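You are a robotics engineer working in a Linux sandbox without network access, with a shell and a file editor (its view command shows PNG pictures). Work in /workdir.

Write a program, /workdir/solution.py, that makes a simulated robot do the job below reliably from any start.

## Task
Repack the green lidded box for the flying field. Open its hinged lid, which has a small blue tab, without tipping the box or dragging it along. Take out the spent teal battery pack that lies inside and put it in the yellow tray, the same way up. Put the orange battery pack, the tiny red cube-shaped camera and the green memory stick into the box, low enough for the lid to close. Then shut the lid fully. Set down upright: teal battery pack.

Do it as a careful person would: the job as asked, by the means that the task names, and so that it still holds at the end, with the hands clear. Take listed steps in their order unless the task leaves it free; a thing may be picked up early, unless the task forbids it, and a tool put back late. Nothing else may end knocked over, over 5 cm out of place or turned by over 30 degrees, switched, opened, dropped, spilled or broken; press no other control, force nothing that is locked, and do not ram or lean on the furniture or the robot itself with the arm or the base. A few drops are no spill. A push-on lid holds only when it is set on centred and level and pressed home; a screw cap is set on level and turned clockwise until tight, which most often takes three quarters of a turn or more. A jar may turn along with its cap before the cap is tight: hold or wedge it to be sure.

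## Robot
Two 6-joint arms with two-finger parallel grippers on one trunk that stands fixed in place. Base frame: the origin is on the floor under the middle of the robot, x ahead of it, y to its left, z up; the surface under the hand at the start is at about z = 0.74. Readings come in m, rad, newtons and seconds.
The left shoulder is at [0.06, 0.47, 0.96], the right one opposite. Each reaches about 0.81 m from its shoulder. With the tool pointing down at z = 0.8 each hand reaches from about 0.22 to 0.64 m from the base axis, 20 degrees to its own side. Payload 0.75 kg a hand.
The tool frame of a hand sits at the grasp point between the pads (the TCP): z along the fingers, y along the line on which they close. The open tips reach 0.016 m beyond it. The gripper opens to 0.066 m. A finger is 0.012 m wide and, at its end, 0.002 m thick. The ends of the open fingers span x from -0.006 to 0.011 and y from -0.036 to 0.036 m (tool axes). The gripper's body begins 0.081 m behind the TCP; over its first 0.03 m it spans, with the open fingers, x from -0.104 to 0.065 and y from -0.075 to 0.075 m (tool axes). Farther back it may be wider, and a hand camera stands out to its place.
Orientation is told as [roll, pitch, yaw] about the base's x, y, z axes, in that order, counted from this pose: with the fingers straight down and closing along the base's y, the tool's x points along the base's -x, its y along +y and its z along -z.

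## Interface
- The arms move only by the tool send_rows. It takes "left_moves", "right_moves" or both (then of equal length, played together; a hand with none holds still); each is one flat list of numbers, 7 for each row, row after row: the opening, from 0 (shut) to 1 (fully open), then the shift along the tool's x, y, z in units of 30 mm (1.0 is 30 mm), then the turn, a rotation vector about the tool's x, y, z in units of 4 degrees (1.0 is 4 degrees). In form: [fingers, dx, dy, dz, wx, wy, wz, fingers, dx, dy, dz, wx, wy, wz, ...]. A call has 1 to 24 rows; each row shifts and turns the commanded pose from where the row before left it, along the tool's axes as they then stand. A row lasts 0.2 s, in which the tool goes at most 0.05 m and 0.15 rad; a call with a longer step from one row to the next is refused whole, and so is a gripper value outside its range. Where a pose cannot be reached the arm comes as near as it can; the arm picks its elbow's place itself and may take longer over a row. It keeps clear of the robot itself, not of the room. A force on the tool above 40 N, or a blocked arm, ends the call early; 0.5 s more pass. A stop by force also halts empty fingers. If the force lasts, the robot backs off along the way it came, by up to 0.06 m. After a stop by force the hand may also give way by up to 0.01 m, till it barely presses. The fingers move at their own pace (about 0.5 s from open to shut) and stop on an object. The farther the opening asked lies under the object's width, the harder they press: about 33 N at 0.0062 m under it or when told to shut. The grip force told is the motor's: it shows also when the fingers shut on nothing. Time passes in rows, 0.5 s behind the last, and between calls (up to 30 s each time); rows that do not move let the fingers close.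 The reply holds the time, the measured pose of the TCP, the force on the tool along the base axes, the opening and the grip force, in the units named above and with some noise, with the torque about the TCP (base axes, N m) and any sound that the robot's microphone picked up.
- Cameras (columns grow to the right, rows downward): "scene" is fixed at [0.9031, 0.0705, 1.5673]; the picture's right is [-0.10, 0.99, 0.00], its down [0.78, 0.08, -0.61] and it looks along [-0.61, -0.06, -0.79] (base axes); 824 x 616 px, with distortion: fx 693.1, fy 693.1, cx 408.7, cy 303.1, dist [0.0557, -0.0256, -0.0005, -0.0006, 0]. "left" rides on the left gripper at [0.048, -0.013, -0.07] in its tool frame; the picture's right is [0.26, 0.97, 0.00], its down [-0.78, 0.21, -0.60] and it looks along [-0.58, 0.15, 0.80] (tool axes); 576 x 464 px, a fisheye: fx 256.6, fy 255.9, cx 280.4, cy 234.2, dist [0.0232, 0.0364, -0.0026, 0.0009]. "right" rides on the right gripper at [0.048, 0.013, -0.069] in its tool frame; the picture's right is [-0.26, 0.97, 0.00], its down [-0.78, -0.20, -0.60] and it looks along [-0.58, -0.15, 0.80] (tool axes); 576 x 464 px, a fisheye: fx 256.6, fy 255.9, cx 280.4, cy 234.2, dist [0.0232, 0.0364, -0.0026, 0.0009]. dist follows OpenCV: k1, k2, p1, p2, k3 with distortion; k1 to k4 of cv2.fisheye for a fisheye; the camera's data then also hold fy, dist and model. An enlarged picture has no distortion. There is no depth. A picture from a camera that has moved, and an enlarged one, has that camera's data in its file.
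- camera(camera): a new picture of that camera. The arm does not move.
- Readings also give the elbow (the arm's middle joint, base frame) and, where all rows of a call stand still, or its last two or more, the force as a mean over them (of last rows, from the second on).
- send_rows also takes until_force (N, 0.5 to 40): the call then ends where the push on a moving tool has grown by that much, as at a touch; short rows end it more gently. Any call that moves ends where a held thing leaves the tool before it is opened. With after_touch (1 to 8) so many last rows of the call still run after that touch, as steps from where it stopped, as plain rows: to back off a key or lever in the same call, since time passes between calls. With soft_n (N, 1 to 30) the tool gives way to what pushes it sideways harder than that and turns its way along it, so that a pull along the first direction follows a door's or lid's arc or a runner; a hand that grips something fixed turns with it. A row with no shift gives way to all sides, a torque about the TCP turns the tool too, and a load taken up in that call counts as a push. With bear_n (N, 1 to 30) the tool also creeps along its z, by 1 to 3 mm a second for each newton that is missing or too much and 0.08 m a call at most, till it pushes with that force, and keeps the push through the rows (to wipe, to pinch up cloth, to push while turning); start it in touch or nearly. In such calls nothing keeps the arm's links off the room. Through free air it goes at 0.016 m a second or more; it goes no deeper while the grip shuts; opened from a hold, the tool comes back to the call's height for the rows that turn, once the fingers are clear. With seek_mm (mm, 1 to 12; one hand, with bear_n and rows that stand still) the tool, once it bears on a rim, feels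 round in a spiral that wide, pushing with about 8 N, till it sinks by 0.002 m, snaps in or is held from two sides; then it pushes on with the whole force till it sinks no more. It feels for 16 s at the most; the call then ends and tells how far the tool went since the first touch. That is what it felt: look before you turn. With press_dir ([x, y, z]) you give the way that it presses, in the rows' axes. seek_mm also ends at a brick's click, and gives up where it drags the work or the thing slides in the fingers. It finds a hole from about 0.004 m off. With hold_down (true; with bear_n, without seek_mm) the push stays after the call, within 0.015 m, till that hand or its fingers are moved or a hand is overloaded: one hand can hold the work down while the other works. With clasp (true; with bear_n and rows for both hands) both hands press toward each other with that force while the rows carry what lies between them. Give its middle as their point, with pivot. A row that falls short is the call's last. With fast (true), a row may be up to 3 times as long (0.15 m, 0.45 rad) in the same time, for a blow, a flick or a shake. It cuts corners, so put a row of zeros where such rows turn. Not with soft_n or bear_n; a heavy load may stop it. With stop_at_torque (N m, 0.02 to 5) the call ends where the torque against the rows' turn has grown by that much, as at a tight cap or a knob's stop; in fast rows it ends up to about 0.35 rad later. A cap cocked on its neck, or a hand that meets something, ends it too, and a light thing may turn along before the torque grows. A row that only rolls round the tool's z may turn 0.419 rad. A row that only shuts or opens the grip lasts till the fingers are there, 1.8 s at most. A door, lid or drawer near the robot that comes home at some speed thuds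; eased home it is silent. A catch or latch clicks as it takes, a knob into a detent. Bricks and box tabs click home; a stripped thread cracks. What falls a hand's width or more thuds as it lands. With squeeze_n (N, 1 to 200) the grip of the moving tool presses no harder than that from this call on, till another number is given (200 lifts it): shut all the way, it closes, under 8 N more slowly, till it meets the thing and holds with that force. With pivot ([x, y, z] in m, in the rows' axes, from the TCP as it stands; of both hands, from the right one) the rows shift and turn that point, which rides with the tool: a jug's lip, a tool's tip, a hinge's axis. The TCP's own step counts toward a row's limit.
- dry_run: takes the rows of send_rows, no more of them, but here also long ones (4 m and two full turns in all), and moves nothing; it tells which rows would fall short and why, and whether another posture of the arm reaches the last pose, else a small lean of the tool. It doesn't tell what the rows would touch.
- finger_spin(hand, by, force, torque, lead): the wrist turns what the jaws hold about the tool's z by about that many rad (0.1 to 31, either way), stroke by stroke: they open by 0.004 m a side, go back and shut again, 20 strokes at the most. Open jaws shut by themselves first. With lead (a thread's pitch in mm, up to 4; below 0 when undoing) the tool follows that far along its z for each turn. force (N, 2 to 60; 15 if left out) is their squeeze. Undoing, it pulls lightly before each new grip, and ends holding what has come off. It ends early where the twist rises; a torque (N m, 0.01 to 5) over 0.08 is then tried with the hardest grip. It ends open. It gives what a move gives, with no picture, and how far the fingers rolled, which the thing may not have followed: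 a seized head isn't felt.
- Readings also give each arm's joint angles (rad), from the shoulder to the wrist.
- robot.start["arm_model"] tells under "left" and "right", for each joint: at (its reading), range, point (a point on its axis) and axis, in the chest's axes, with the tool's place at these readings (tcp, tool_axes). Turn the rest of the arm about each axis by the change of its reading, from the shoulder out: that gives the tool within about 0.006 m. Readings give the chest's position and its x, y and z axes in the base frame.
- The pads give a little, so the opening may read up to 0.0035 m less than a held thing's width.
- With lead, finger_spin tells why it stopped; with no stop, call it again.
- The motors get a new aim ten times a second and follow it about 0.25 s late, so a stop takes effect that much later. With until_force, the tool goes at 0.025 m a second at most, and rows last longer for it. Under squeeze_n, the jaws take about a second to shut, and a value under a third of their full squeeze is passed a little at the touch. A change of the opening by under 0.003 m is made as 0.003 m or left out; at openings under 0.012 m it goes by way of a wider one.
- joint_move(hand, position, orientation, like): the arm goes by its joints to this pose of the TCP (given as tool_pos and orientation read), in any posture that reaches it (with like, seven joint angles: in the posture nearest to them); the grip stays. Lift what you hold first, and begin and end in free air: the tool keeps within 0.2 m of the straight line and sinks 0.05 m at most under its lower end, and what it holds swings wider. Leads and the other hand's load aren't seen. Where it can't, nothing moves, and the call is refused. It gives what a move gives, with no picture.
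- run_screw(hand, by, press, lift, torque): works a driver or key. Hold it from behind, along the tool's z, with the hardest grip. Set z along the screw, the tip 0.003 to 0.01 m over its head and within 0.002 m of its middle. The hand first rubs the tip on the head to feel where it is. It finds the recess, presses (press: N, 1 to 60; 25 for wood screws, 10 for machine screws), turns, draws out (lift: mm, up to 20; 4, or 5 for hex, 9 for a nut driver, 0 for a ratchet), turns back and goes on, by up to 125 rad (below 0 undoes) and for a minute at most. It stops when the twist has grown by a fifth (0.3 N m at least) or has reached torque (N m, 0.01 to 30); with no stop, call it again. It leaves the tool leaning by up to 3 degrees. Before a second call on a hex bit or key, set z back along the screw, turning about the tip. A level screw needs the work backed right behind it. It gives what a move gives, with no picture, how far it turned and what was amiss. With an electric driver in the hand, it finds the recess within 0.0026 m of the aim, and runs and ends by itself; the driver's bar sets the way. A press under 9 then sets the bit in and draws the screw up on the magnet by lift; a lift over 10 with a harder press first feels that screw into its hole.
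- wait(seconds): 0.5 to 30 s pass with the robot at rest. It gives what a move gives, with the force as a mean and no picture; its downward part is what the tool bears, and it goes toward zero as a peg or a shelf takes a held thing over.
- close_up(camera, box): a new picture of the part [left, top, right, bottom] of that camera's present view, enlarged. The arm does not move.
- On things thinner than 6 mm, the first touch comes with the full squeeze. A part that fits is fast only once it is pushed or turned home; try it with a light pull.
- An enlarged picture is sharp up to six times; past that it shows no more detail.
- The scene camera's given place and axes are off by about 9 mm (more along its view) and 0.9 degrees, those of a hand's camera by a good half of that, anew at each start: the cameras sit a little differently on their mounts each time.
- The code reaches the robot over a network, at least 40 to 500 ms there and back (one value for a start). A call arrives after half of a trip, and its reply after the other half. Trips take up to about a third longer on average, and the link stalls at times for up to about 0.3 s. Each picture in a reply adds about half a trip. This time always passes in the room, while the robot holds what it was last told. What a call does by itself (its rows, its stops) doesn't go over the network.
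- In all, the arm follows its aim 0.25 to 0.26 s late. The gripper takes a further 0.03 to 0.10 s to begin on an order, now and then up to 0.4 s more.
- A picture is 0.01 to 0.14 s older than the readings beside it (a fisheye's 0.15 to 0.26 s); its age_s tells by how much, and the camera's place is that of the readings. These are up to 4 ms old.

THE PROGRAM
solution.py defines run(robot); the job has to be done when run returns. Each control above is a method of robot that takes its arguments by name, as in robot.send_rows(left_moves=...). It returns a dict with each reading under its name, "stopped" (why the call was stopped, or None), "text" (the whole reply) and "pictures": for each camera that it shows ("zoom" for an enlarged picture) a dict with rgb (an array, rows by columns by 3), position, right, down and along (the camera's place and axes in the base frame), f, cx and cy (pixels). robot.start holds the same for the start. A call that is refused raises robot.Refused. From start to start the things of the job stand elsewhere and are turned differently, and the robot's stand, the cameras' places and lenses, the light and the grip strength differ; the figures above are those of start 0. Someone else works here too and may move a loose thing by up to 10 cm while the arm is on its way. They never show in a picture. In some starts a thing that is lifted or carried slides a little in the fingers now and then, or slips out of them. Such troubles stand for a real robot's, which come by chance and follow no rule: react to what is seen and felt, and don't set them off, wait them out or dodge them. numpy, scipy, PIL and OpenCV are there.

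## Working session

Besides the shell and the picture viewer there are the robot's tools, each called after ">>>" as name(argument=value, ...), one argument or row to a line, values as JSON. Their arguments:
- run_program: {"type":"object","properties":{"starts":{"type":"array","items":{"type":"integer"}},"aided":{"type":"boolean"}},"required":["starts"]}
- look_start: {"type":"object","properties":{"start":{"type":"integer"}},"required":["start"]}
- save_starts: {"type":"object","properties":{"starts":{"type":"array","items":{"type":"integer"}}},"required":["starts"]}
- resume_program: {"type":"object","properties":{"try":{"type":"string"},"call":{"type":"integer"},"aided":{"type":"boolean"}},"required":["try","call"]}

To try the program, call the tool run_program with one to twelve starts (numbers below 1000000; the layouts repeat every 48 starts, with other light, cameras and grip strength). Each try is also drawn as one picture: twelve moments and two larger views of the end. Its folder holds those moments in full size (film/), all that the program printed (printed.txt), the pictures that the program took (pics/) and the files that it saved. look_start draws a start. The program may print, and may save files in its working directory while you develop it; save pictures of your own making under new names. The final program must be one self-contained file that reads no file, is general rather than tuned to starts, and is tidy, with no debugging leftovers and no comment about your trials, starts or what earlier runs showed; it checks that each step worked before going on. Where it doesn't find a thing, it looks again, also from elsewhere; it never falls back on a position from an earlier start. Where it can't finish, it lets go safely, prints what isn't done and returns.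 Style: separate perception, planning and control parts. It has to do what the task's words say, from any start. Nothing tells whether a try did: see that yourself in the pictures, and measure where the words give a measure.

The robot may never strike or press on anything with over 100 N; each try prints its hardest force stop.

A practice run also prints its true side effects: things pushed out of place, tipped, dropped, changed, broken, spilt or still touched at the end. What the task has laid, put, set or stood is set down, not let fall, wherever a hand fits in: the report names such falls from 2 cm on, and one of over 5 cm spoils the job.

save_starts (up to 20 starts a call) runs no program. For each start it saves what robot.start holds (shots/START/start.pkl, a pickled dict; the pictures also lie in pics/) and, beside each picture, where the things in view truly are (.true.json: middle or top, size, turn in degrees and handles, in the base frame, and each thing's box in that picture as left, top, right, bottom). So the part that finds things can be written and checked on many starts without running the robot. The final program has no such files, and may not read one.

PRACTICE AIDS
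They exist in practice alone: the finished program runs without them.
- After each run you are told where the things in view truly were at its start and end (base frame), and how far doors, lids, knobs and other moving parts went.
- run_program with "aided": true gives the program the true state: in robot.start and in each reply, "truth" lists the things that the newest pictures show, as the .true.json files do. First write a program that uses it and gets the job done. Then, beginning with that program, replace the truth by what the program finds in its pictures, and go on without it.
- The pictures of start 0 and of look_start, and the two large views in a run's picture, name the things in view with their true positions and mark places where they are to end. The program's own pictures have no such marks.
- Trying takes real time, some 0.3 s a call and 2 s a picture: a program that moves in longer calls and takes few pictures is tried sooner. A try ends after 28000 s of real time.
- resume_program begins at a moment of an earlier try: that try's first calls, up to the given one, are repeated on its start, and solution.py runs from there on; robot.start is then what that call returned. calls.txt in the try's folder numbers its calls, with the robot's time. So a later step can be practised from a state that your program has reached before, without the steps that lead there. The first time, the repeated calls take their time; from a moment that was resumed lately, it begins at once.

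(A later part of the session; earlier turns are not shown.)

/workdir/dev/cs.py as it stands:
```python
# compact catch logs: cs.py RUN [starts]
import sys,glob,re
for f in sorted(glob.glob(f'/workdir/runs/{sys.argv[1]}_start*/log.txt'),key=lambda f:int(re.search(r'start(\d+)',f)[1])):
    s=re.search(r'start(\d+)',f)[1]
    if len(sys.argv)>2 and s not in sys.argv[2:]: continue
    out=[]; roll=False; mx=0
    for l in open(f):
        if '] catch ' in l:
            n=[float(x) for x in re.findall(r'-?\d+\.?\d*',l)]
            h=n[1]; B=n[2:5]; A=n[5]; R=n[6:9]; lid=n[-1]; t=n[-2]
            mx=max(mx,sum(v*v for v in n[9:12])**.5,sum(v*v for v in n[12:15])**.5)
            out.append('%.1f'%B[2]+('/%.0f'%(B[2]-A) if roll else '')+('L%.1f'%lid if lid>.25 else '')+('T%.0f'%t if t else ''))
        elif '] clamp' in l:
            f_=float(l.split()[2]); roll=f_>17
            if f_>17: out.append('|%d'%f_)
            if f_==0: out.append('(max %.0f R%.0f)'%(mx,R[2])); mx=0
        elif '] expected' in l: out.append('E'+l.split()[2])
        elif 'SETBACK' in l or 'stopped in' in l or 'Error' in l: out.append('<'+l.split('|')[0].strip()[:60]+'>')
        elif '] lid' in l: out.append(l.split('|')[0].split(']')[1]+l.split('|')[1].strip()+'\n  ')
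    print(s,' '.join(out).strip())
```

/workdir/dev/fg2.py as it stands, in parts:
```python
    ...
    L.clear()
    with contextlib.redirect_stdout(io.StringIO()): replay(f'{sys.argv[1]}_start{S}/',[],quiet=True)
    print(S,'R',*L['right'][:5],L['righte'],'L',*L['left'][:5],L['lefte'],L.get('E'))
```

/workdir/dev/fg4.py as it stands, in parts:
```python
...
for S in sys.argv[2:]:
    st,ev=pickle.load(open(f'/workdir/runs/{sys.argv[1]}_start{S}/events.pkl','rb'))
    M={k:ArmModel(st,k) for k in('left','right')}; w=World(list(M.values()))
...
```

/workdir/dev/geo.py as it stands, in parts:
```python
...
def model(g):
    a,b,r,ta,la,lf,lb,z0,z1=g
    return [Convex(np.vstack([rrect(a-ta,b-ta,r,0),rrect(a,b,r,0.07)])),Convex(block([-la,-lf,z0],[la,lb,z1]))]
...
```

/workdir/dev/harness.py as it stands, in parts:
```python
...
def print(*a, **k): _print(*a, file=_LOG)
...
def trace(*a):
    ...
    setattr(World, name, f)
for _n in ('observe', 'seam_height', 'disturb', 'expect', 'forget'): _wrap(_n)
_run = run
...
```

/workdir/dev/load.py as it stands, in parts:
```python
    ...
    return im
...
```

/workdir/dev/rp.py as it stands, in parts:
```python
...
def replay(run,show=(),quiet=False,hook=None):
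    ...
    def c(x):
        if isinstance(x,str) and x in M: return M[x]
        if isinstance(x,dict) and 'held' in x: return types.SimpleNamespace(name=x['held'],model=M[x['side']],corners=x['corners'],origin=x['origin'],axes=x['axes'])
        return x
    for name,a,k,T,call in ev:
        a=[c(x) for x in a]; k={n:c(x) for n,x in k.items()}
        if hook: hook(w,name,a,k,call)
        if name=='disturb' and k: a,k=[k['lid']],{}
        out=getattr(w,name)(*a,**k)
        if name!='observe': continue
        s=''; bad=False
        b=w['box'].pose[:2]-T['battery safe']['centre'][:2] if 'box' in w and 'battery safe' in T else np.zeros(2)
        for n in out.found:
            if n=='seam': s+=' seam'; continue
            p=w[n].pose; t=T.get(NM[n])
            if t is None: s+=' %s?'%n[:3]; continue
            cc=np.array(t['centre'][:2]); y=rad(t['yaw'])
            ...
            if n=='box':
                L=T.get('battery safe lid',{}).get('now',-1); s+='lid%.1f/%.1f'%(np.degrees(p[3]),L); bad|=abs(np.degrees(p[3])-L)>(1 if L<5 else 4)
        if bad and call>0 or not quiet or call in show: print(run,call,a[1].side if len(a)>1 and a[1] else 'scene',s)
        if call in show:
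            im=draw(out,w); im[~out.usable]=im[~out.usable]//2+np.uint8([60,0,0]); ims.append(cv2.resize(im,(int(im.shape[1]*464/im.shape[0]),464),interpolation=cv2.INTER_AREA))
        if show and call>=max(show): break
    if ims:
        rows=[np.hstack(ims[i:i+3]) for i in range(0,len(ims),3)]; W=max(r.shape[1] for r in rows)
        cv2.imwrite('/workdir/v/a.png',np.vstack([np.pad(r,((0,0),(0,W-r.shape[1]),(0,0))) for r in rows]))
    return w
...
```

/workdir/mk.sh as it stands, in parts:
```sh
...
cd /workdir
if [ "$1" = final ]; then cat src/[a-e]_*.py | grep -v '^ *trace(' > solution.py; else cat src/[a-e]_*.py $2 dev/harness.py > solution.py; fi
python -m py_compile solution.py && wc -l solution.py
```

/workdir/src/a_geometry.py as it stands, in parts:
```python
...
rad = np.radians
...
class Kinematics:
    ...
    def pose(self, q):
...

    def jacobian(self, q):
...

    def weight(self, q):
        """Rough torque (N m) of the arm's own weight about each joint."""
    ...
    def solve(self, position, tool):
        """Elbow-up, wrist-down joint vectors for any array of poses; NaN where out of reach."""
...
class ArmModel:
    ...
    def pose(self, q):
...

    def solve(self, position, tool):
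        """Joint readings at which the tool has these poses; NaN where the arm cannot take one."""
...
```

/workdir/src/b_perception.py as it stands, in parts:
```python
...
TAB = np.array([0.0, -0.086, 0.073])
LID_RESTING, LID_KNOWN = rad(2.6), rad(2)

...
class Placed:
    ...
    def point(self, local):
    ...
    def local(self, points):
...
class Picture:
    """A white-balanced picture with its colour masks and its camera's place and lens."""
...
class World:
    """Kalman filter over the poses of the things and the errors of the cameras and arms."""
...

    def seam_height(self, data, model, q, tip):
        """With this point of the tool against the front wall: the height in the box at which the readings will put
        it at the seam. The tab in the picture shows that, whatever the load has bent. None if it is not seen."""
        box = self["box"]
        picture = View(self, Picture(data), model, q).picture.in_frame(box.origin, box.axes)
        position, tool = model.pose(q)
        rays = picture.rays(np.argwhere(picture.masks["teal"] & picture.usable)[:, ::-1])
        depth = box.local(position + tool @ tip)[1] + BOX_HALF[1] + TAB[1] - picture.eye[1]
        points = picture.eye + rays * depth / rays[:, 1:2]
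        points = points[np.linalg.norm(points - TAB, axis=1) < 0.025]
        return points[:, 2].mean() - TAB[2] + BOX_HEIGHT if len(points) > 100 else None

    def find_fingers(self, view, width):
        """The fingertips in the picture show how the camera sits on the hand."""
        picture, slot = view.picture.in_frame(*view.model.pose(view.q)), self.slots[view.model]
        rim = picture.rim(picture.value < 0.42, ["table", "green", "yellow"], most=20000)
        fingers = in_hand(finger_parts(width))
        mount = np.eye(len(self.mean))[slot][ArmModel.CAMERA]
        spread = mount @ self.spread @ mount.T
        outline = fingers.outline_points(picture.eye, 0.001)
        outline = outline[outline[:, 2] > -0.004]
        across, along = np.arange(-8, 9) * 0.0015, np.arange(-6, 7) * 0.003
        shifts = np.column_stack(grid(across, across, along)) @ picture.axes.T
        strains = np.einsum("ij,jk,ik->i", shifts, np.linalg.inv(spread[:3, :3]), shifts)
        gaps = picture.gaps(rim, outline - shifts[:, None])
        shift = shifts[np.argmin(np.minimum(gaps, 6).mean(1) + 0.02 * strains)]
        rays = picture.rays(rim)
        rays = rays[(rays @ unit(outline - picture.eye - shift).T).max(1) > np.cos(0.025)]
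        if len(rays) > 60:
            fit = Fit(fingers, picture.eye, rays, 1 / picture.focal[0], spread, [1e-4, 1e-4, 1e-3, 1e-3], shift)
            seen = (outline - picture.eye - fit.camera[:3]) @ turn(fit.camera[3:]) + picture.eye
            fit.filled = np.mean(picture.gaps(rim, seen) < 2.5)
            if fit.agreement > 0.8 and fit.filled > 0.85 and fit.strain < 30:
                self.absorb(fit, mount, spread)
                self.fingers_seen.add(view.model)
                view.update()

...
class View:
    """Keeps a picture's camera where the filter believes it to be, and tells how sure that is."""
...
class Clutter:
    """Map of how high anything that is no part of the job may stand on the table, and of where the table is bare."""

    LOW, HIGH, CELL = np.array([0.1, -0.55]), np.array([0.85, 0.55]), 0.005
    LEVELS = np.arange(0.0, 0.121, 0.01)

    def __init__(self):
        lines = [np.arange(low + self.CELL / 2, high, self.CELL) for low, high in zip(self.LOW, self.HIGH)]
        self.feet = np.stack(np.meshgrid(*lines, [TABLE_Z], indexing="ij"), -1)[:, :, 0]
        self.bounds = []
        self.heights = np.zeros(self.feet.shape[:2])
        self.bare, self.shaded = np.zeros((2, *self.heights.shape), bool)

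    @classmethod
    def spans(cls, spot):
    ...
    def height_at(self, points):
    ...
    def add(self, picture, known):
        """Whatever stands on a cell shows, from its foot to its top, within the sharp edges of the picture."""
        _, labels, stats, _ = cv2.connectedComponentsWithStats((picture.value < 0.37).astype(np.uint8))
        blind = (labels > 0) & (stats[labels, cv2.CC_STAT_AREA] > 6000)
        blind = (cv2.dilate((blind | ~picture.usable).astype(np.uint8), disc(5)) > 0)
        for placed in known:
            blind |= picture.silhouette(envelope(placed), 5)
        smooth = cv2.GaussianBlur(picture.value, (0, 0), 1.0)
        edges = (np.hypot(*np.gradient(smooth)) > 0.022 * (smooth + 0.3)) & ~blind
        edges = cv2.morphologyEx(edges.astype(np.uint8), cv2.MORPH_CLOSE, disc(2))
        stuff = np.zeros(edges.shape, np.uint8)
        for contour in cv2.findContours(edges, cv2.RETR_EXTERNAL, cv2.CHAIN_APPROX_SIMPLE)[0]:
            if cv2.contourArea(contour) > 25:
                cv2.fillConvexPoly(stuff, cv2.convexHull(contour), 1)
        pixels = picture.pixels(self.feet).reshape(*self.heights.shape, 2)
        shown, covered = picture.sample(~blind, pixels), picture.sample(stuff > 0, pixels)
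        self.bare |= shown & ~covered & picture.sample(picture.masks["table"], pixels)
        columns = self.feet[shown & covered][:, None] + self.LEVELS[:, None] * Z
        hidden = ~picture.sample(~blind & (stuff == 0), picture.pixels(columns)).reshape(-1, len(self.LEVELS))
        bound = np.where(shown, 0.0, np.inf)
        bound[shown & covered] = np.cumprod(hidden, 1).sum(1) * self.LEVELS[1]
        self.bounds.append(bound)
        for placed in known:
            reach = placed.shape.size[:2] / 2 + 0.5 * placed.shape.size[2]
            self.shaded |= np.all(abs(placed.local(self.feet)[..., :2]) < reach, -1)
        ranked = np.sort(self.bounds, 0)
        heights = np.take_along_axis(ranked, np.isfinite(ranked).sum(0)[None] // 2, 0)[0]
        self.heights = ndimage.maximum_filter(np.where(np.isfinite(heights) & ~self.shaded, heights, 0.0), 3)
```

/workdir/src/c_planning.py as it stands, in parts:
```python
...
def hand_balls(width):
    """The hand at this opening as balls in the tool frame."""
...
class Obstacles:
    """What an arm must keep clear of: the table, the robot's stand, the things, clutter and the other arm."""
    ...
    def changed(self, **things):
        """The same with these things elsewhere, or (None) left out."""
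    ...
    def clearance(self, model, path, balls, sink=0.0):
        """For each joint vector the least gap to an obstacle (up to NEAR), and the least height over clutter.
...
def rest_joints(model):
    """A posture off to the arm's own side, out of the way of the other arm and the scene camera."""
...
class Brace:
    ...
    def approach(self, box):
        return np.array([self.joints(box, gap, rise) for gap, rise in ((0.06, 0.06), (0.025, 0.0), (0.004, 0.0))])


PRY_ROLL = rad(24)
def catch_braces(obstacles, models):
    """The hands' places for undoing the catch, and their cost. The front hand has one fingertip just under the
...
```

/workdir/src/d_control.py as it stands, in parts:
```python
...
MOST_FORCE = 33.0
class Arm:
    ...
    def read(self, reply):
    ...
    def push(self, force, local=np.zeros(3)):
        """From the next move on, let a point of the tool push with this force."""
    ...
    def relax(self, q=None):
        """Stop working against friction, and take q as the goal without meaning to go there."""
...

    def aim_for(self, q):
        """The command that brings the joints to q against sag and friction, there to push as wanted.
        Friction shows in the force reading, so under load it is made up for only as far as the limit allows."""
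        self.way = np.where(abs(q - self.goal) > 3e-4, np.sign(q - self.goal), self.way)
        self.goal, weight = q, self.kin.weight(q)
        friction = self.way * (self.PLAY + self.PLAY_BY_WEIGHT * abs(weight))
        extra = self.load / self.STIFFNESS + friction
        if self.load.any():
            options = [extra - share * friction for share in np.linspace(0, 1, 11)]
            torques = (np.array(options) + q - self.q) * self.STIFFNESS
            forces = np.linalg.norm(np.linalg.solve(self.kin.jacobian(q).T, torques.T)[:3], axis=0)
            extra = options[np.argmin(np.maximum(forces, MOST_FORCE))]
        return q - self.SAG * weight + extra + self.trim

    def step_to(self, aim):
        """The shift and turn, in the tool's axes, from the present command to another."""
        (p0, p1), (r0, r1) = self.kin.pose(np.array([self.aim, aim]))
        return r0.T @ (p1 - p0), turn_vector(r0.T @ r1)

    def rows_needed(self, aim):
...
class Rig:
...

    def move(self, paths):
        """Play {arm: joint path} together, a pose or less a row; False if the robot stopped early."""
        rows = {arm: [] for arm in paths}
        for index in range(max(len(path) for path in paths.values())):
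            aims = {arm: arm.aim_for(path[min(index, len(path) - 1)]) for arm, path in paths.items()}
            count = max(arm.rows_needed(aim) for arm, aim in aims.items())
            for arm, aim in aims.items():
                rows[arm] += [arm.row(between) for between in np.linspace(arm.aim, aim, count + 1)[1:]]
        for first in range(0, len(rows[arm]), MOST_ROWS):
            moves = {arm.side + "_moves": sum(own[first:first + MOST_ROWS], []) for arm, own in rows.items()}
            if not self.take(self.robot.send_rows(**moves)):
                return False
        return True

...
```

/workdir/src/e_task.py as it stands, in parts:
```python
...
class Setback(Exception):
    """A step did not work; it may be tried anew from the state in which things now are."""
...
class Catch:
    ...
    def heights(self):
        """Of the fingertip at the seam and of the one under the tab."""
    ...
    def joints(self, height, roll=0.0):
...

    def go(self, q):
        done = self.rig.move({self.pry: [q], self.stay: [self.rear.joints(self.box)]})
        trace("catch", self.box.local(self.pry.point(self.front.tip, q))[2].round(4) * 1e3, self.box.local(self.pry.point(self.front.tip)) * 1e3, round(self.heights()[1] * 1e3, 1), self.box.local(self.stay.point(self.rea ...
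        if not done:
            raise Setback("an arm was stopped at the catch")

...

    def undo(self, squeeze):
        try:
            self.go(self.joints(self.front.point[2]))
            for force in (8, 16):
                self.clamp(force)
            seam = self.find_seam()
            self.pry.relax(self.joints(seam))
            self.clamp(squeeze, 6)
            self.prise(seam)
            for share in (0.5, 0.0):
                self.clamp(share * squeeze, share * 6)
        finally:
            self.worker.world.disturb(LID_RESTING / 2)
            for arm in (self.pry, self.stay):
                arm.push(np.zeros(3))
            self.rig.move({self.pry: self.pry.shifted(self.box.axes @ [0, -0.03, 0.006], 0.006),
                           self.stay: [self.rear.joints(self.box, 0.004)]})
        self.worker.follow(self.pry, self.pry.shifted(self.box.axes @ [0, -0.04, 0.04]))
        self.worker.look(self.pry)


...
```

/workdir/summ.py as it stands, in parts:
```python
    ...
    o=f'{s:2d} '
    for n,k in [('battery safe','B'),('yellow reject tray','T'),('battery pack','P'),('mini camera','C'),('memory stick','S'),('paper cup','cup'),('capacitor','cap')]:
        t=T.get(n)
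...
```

```bash
cd /workdir && python - <<'EOF'
p='src/b_perception.py'; s=open(p).read()
a=s.index('    def seam_height('); b=s.index('    def find_fingers(')
s=s[:a]+'''    def below_seam(self, data, model, q, tip):
        """How far below the seam this point of the tool touches the front wall, by the lid's lighter top."""
        picture = View(self, Picture(data), model, q).picture
        position, tool = model.pose(q)
        x, z = np.meshgrid(np.arange(-0.004, 0.0081, 0.001), np.arange(-0.004, 0.03, 0.00025))
        wall = position + tool @ tip + np.stack([x * self["box"].local(position)[0] / -abs(self["box"].local(position)[0]), 0 * x, z], -1) @ self["box"].axes.T
        pixels = picture.pixels(wall).reshape(*x.shape, 2).astype(np.float32)
        profile = np.median(cv2.remap(picture.value, pixels[..., 0], pixels[..., 1], cv2.INTER_LINEAR), 1)
        dark = np.flatnonzero(profile < (profile.min() + np.median(profile[-24:])) / 2)
        return z[dark[-1], 0] - LID_EDGE

'''+s[b:]
s=s.replace("LID_RESTING, LID_KNOWN =","LID_EDGE = 0.003\nLID_RESTING, LID_KNOWN =")
open(p,'w').write(s)
EOF
cd dev; cat > seam5.py <<'EOF'
import rp,sys,io,contextlib
from rp import *
out=[]
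def sh(self,data,model,q,tip):
    p,t=model.pose(q); h=self['box'].local(p+t@tip)[2]; d=self.below_seam(data,model,q,tip); out.append('d%.1f E%.1f'%(d*1e3,(d+h)*1e3))
World.seam_height=sh
for S in sys.argv[2:]:
    out.clear()
    with contextlib.redirect_stdout(io.StringIO()): replay(f'{sys.argv[1]}_start{S}/',[],quiet=True)
    print(S,out)
EOF
export OMP_NUM_THREADS=1 && (python seam5.py 033 1 37 2 39 6 8 & python seam5.py 033 16 17 24 25 28 44; wait)
```

```text
16 ['d13.5 E73.5', 'd13.5 E74.9']
17 ['d11.5 E72.6']
24 ['d12.8 E73.7']
25 ['d2.5 E73.2', 'd8.5 E74.3']
28 ['d14.3 E74.9']
44 ['d13.5 E74.8']
1 ['d1.3 E75.4', 'd1.0 E75.7']
37 ['d7.8 E74.4', 'd4.8 E73.8']
2 ['d12.0 E74.2', 'd13.0 E73.9']
39 ['d11.5 E74.7', 'd12.5 E73.5']
6 ['d16.5 E76.3', 'd14.5 E75.7']
8 ['d13.8 E74.5', 'd15.3 E74.7']
```

View /workdir/runs/033_start39/film.png

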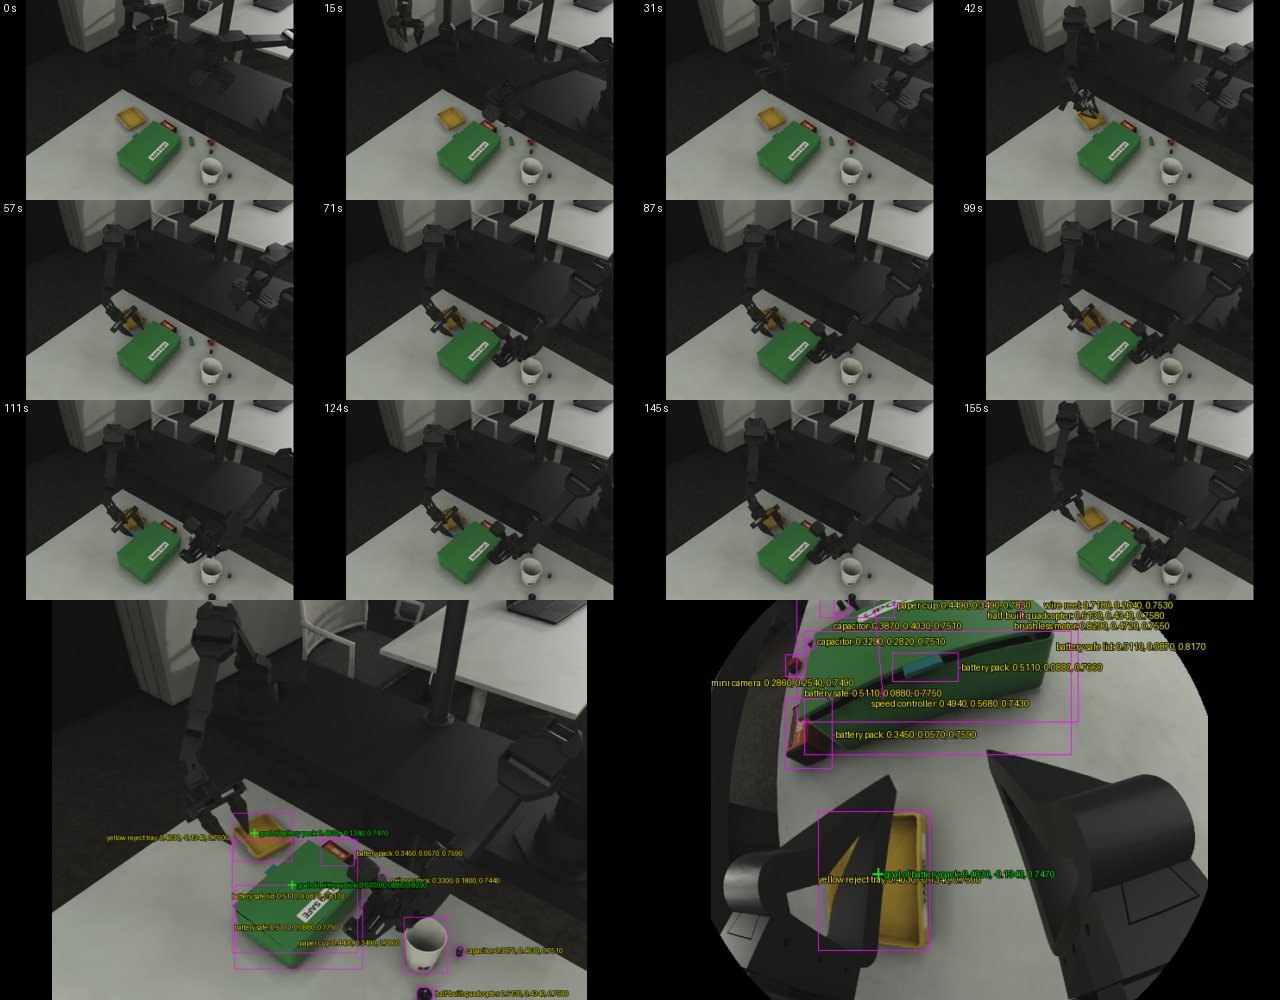

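```bash
cd /workdir/dev && export OMP_NUM_THREADS=1 && cat > cl.py <<'EOF'
import rp,sys,io,contextlib
from rp import *
ims=[]
for S in sys.argv[2:]:
    class Stop(Exception): pass
    W=[]
    def hook(w,n,a,k,c):
        W[:]=[w]
        if n=='observe' and len(a)>3 and a[3]<0.06: raise Stop
    try:
        with contextlib.redirect_stdout(io.StringIO()): replay(f'{sys.argv[1]}_start{S}/',[],quiet=True,hook=hook)
    except Stop: pass
    w=W[0]; M=[m for m in w.slots if isinstance(m,ArmModel)]
    st,ev=pickle.load(open(f'/workdir/runs/{sys.argv[1]}_start{S}/events.pkl','rb')); T=ev[-1][3]
    ob=Obstacles({n:w[n] for n in w.floors},w.clutter,{m:rest_joints(m) for m in M})
    f,r,c=catch_braces(ob,M); g,o=ob.changed(box=None).clearance(r.model,[*r.approach(w['box'])],hand_balls(r.opening))
    cup=T.get('paper cup'); 
    h=w.clutter.heights; im=cv2.applyColorMap((h/0.12*255).astype('uint8'),cv2.COLORMAP_VIRIDIS); im=cv2.resize(im,None,fx=2,fy=2,interpolation=0)
    px=lambda p:tuple(((np.array(p[:2])-Clutter.LOW)/Clutter.CELL*2).astype(int)[::-1])
    if cup: cv2.circle(im,px(cup['centre']),int(cup['size'][0]/2/Clutter.CELL*2),(0,0,255),1); print(S,cup['size'],'map',w.clutter.height_at(np.array(cup['centre'])),'tip',r.tip,'tilt',np.degrees(np.arccos(-r.tool[2,2])).round(),'xup',r.tool[2,0].round(2),'price',round(r.price,1),'cost',round(c,1),'over',o*1e3)
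    cv2.polylines(im,[np.array([px(w['box'].point([x,y,0])) for x,y in((-.12,-.08),(.12,-.08),(.12,.08),(-.12,.08))])],True,(0,255,0))
    ims.append(im)
cv2.imwrite('/workdir/v/a.png',np.vstack([np.hstack(ims[i:i+3]) for i in range(0,len(ims),3)]))
EOF
python cl.py 033 39 1 2 24 37 44
```

```text
39 [0.078, 0.074, 0.092] map 0.13 tip [-0.  0.  0.] tilt 42.0 xup -0.67 price 0.0 cost 0.0 over [ 4.7 44.7 54.7]
1 [0.078, 0.074, 0.092] map 0.13 tip [-0.  0.  0.] tilt 42.0 xup -0.67 price 0.0 cost 0.6 over [  85.9   91.6 1000. ]
2 [0.078, 0.074, 0.092] map 0.13 tip [-0.  0.  0.] tilt 42.0 xup -0.67 price 0.0 cost 0.0 over [10.3 84.1 82.9]
24 [0.078, 0.074, 0.092] map 0.13 tip [-0.  0.  0.] tilt 50.0 xup -0.77 price 0.8 cost 1.6 over [177.5 126.7 115.3]
37 [0.078, 0.074, 0.092] map 0.13 tip [-0.  0.  0.] tilt 42.0 xup -0.67 price 0.0 cost 1.9 over [158.1 126.5 113.2]
44 [0.078, 0.074, 0.092] map 0.13 tip [-0.  0.  0.] tilt 50.0 xup -0.77 price 0.8 cost 2.6 over [249.4 171.5 176.4]
```

View /workdir/v/a.png

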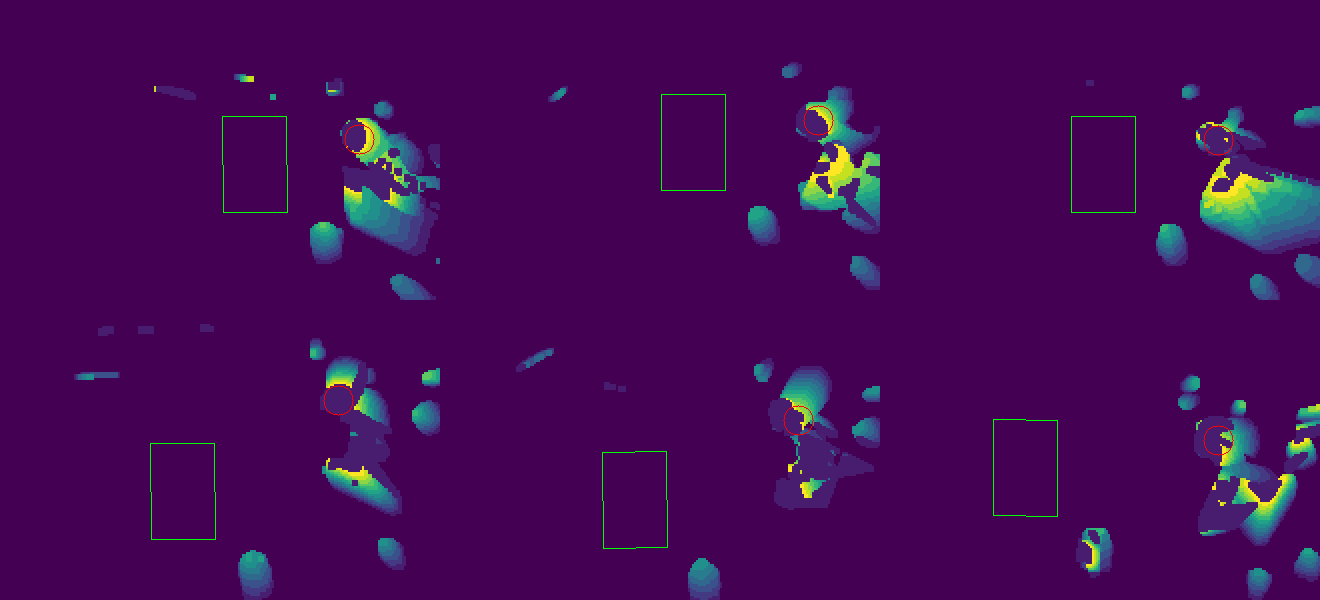

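```bash
cd /workdir && ls runs/033_start39/film | tr '\n' ' '; python - <<'EOF'
import cv2,glob,numpy as np
fs=sorted(glob.glob('/workdir/runs/033_start39/film/*.png'))
ims=[cv2.imread(f) for f in fs]; print([i.shape for i in ims][-4:])
out=[]
for i in (5,8,11):
    im=ims[i]; h,w=im.shape[:2]; c=im[int(h*.45):int(h*.98),int(w*.5):int(w*.95)]
    out.append(cv2.resize((255*(c/255.)**.5).astype('uint8'),(540,480),interpolation=cv2.INTER_CUBIC))
cv2.imwrite('/workdir/v/a.png',np.hstack(out))
EOF
grep -E "left_tool_pos|left_orient" runs/033_start39/texts.txt | tail -2; grep -n "" runs/033_start39/calls.txt | sed -n '28,36p' | cut -c1-80
```

```text
00_0s.png 01_15s.png 02_31s.png 03_42s.png 04_57s.png 05_71s.png 06_87s.png 07_99s.png 08_111s.png 09_124s.png 10_145s.png 11_155s.png [(400, 640, 3), (400, 640, 3), (400, 640, 3), (400, 640, 3)]
left_tool_pos: [0.4804, 0.213, 0.8017]
left_orientation: [0.045, -0.653, -1.59]
28:28 56.7 s send_rows
29:29 57.7 s send_rows
30:30 58.8 s send_rows
31:31 59.8 s send_rows
32:32 64.8 s send_rows
33:33 65.8 s send_rows
34:34 66.0 s camera
35:35 69.6 s send_rows
36:36 70.6 s send_rows
```

View /workdir/v/a.png

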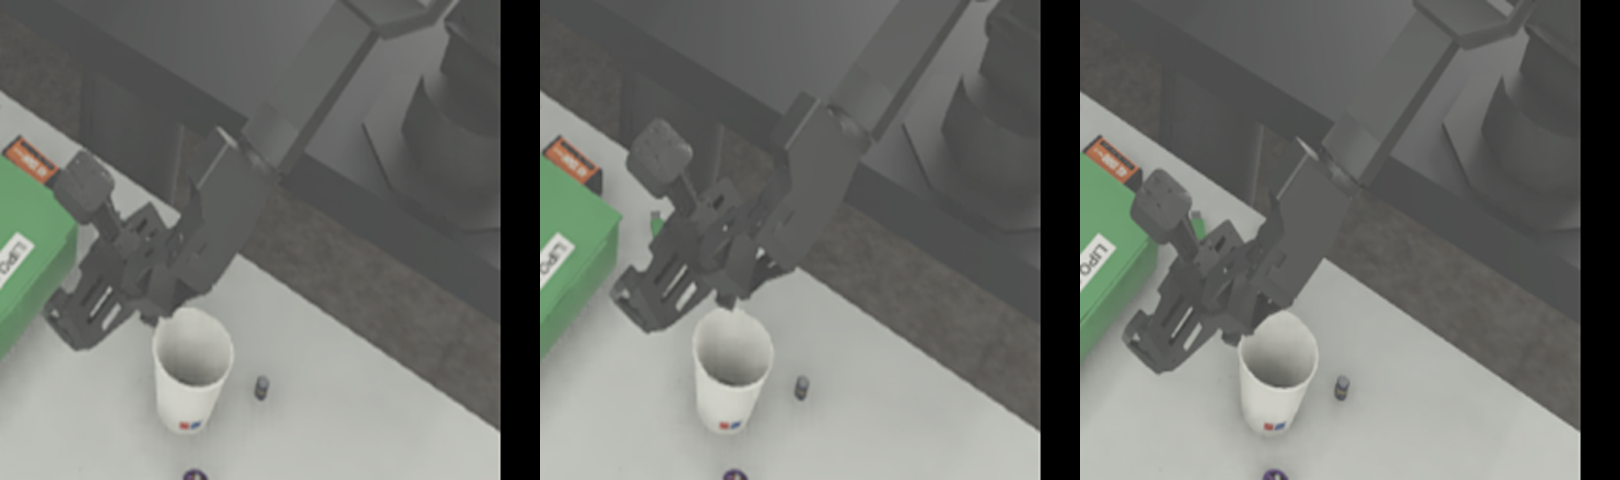

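```bash
cd /workdir && python - <<'EOF'
p='src/b_perception.py'; s=open(p).read()
a=s.index('    def below_seam('); b=s.index('    def find_fingers(')
s=s[:a]+'''    def below_seam(self, data, model, q, tip):
        """How far below the seam this point of the tool touches the front wall, by the lid's lighter top."""
        picture = View(self, Picture(data), model, q).picture
        position, tool = model.pose(q)
        x, z = np.meshgrid(np.arange(-0.006, 0.0061, 0.001), np.arange(-0.004, 0.03, 0.00025))
        wall = position + tool @ tip + np.stack([x, 0 * x, z], -1) @ self["box"].axes.T
        pixels = picture.pixels(wall).reshape(*x.shape, 2).astype(np.float32)
        profile = np.median(cv2.remap(picture.value, pixels[..., 0], pixels[..., 1], cv2.INTER_LINEAR), 1)
        dark = profile <= (profile.min() + np.median(profile[-24:])) / 2
        return z[dark, 0].max() - LID_EDGE

'''+s[b:]
s=s.replace("LID_EDGE = 0.003","LID_EDGE = 0.005")
s=s.replace('''        self.heights = ndimage.maximum_filter(np.where(np.isfinite(heights) & ~self.shaded, heights, 0.0), 3)''',
'''        heights = np.where(np.isfinite(heights) & ~self.shaded, heights, 0.0)
        tall = ndimage.minimum_filter(heights * (heights > 0.05), 2)
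        self.heights = np.maximum(ndimage.maximum_filter(heights, 3), ndimage.grey_dilation(tall, structure=self.BERTH))''')
s=s.replace('''    LEVELS = np.arange(0.0, 0.121, 0.01)
''','''    LEVELS = np.arange(0.0, 0.121, 0.01)
    BERTH = -5 * np.maximum(np.hypot(*np.mgrid[-9:10, -9:10]) * CELL - 0.02, 0)
''')
open(p,'w').write(s)
p='src/c_planning.py'; s=open(p).read()
s=s.replace("((0.06, 0.06), (0.025, 0.0), (0.004, 0.0))","((0.06, 0.06), (0.018, 0.0), (0.004, 0.0))")
open(p,'w').write(s)
p='src/d_control.py'; s=open(p).read()
a=s.index('    def aim_for('); b=s.index('    def step_to(')
s=s[:a]+'''    def aim_for(self, q):
        """The command that brings the joints to q against sag and friction, there to push as wanted.
        Under load the drive toward q is eased off as far as the robot's limit on force demands."""
        self.way = np.where(abs(q - self.goal) > 3e-4, np.sign(q - self.goal), self.way)
        self.goal, weight = q, self.kin.weight(q)
        drive = q - self.q + self.way * (self.PLAY + self.PLAY_BY_WEIGHT * abs(weight))
        if self.load.any():
            drives = np.linspace(1, 0, 21)[:, None] * drive
            wrenches = np.linalg.solve(self.kin.jacobian(self.q).T, (self.load + drives * self.STIFFNESS).T)
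            drive = drives[np.argmin(np.maximum(np.linalg.norm(wrenches[:3], axis=0), MOST_FORCE))]
        return self.q + drive - self.SAG * weight + self.load / self.STIFFNESS + self.trim

'''+s[b:]
s=s.replace('''    def move(self, paths):
        """Play {arm: joint path} together, a pose or less a row; False if the robot stopped early."""''','''    def move(self, paths, slow=1):
        """Play {arm: joint path} together, with at least `slow` rows to a pose; False if the robot stopped early."""''')
s=s.replace("count = max(arm.rows_needed(aim) for arm, aim in aims.items())","count = max(slow, *(arm.rows_needed(aim) for arm, aim in aims.items()))")
open(p,'w').write(s)
p='src/e_task.py'; s=open(p).read()
a=s.index('    def go(self, q):'); b=s.index('    def undo(self, squeeze):')
s=s[:a]+'''    def below_seam(self):
        pry = self.pry
        below = self.worker.world.below_seam(self.rig.picture(pry.side), pry.model, pry.q, self.front.tip)
        trace("below", round(below * 1e3, 1))
        return below

    def go(self, q, slow=2):
        done = self.rig.move({self.pry: [q], self.stay: [self.rear.joints(self.box)]}, slow)
        trace("catch", self.box.local(self.pry.point(self.front.tip, q))[2].round(4) * 1e3, self.box.local(self.pry.point(self.front.tip)) * 1e3, round(self.heights()[1] * 1e3, 1), self.box.local(self.stay.point(self.rear.tip)) * 1e3)
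        if not done:
            raise Setback("an arm was stopped at the catch")

    def clamp(self, force, down=0.0):
        self.pry.push(force * self.box.axes @ self.front.inward - down * Z, self.front.tip)
        self.stay.push(force * self.box.axes @ self.rear.inward, self.rear.tip)
        self.pry.relax()
        self.stay.relax()
        trace("clamp", force, down)
        self.go(self.pry.goal, slow=6)

    def find_seam(self):
        """Slide the fingertip up the wall till the picture shows it held at the seam. Returns its height there."""
        height, below = self.heights()[0], self.below_seam()
        for _ in range(18):
            height += 0.003 if below > 0.004 else 0.0015
            self.go(self.joints(height))
            before, below = below, self.below_seam()
            held = below < 0.002 and before - below < 0.0003 and height - self.heights()[0] > 0.006
            if held or below < -0.002:
                break
        return self.heights()[0]

    def prise(self, seam):
        self.below_seam()
        for roll in np.arange(rad(2), PRY_ROLL, rad(2)):
            self.go(self.joints(seam, roll))
            pivot, lifter = self.heights()
            if abs(pivot - seam) > 0.004 or lifter > pivot - 0.0015:
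                break

'''+s[b:]
s=s.replace("for force in (8, 16):","for force in (7, 14):")
open(p,'w').write(s)
p='dev/harness.py'; s=open(p).read()
s=s.replace("'seam_height'","'below_seam'")
open(p,'w').write(s)
p='dev/cs.py'; s=open(p).read()
s=s.replace("elif '] expected' in l: out.append('E'+l.split()[2])","elif '] below' in l: out[-1]+='d'+l.split()[2]")
s=s.replace("out.append('%.1f'%B[2]+","out.append('%.0f'%B[2]+")
open(p,'w').write(s)
p='dev/rp.py'; s=open(p).read()
s=s.replace("        out=getattr(w,name)(*a,**k)","        if name=='seam_height': name='below_seam'\n        out=getattr(w,name)(*a,**k)")
open(p,'w').write(s)
EOF
./mk.sh dev dev/x_catch.py; cd dev; OMP_NUM_THREADS=1 python cl.py 033 39 1 2
```

```text
2033 solution.py
39 [0.078, 0.074, 0.092] map 0.13 tip [-0.  0.  0.] tilt 36.0 xup -0.59 price 0.4 cost 0.5 over [15.2 11.2 84. ]
1 [0.078, 0.074, 0.092] map 0.13 tip [-0.  0.  0.] tilt 42.0 xup -0.67 price 0.0 cost 0.6 over [ 10.2  72.1 136.7]
2 [0.078, 0.074, 0.092] map 0.13 tip [-0.  0.  0.] tilt 42.0 xup -0.67 price 0.0 cost 0.0 over [ 4.7 83.7 82.9]
```

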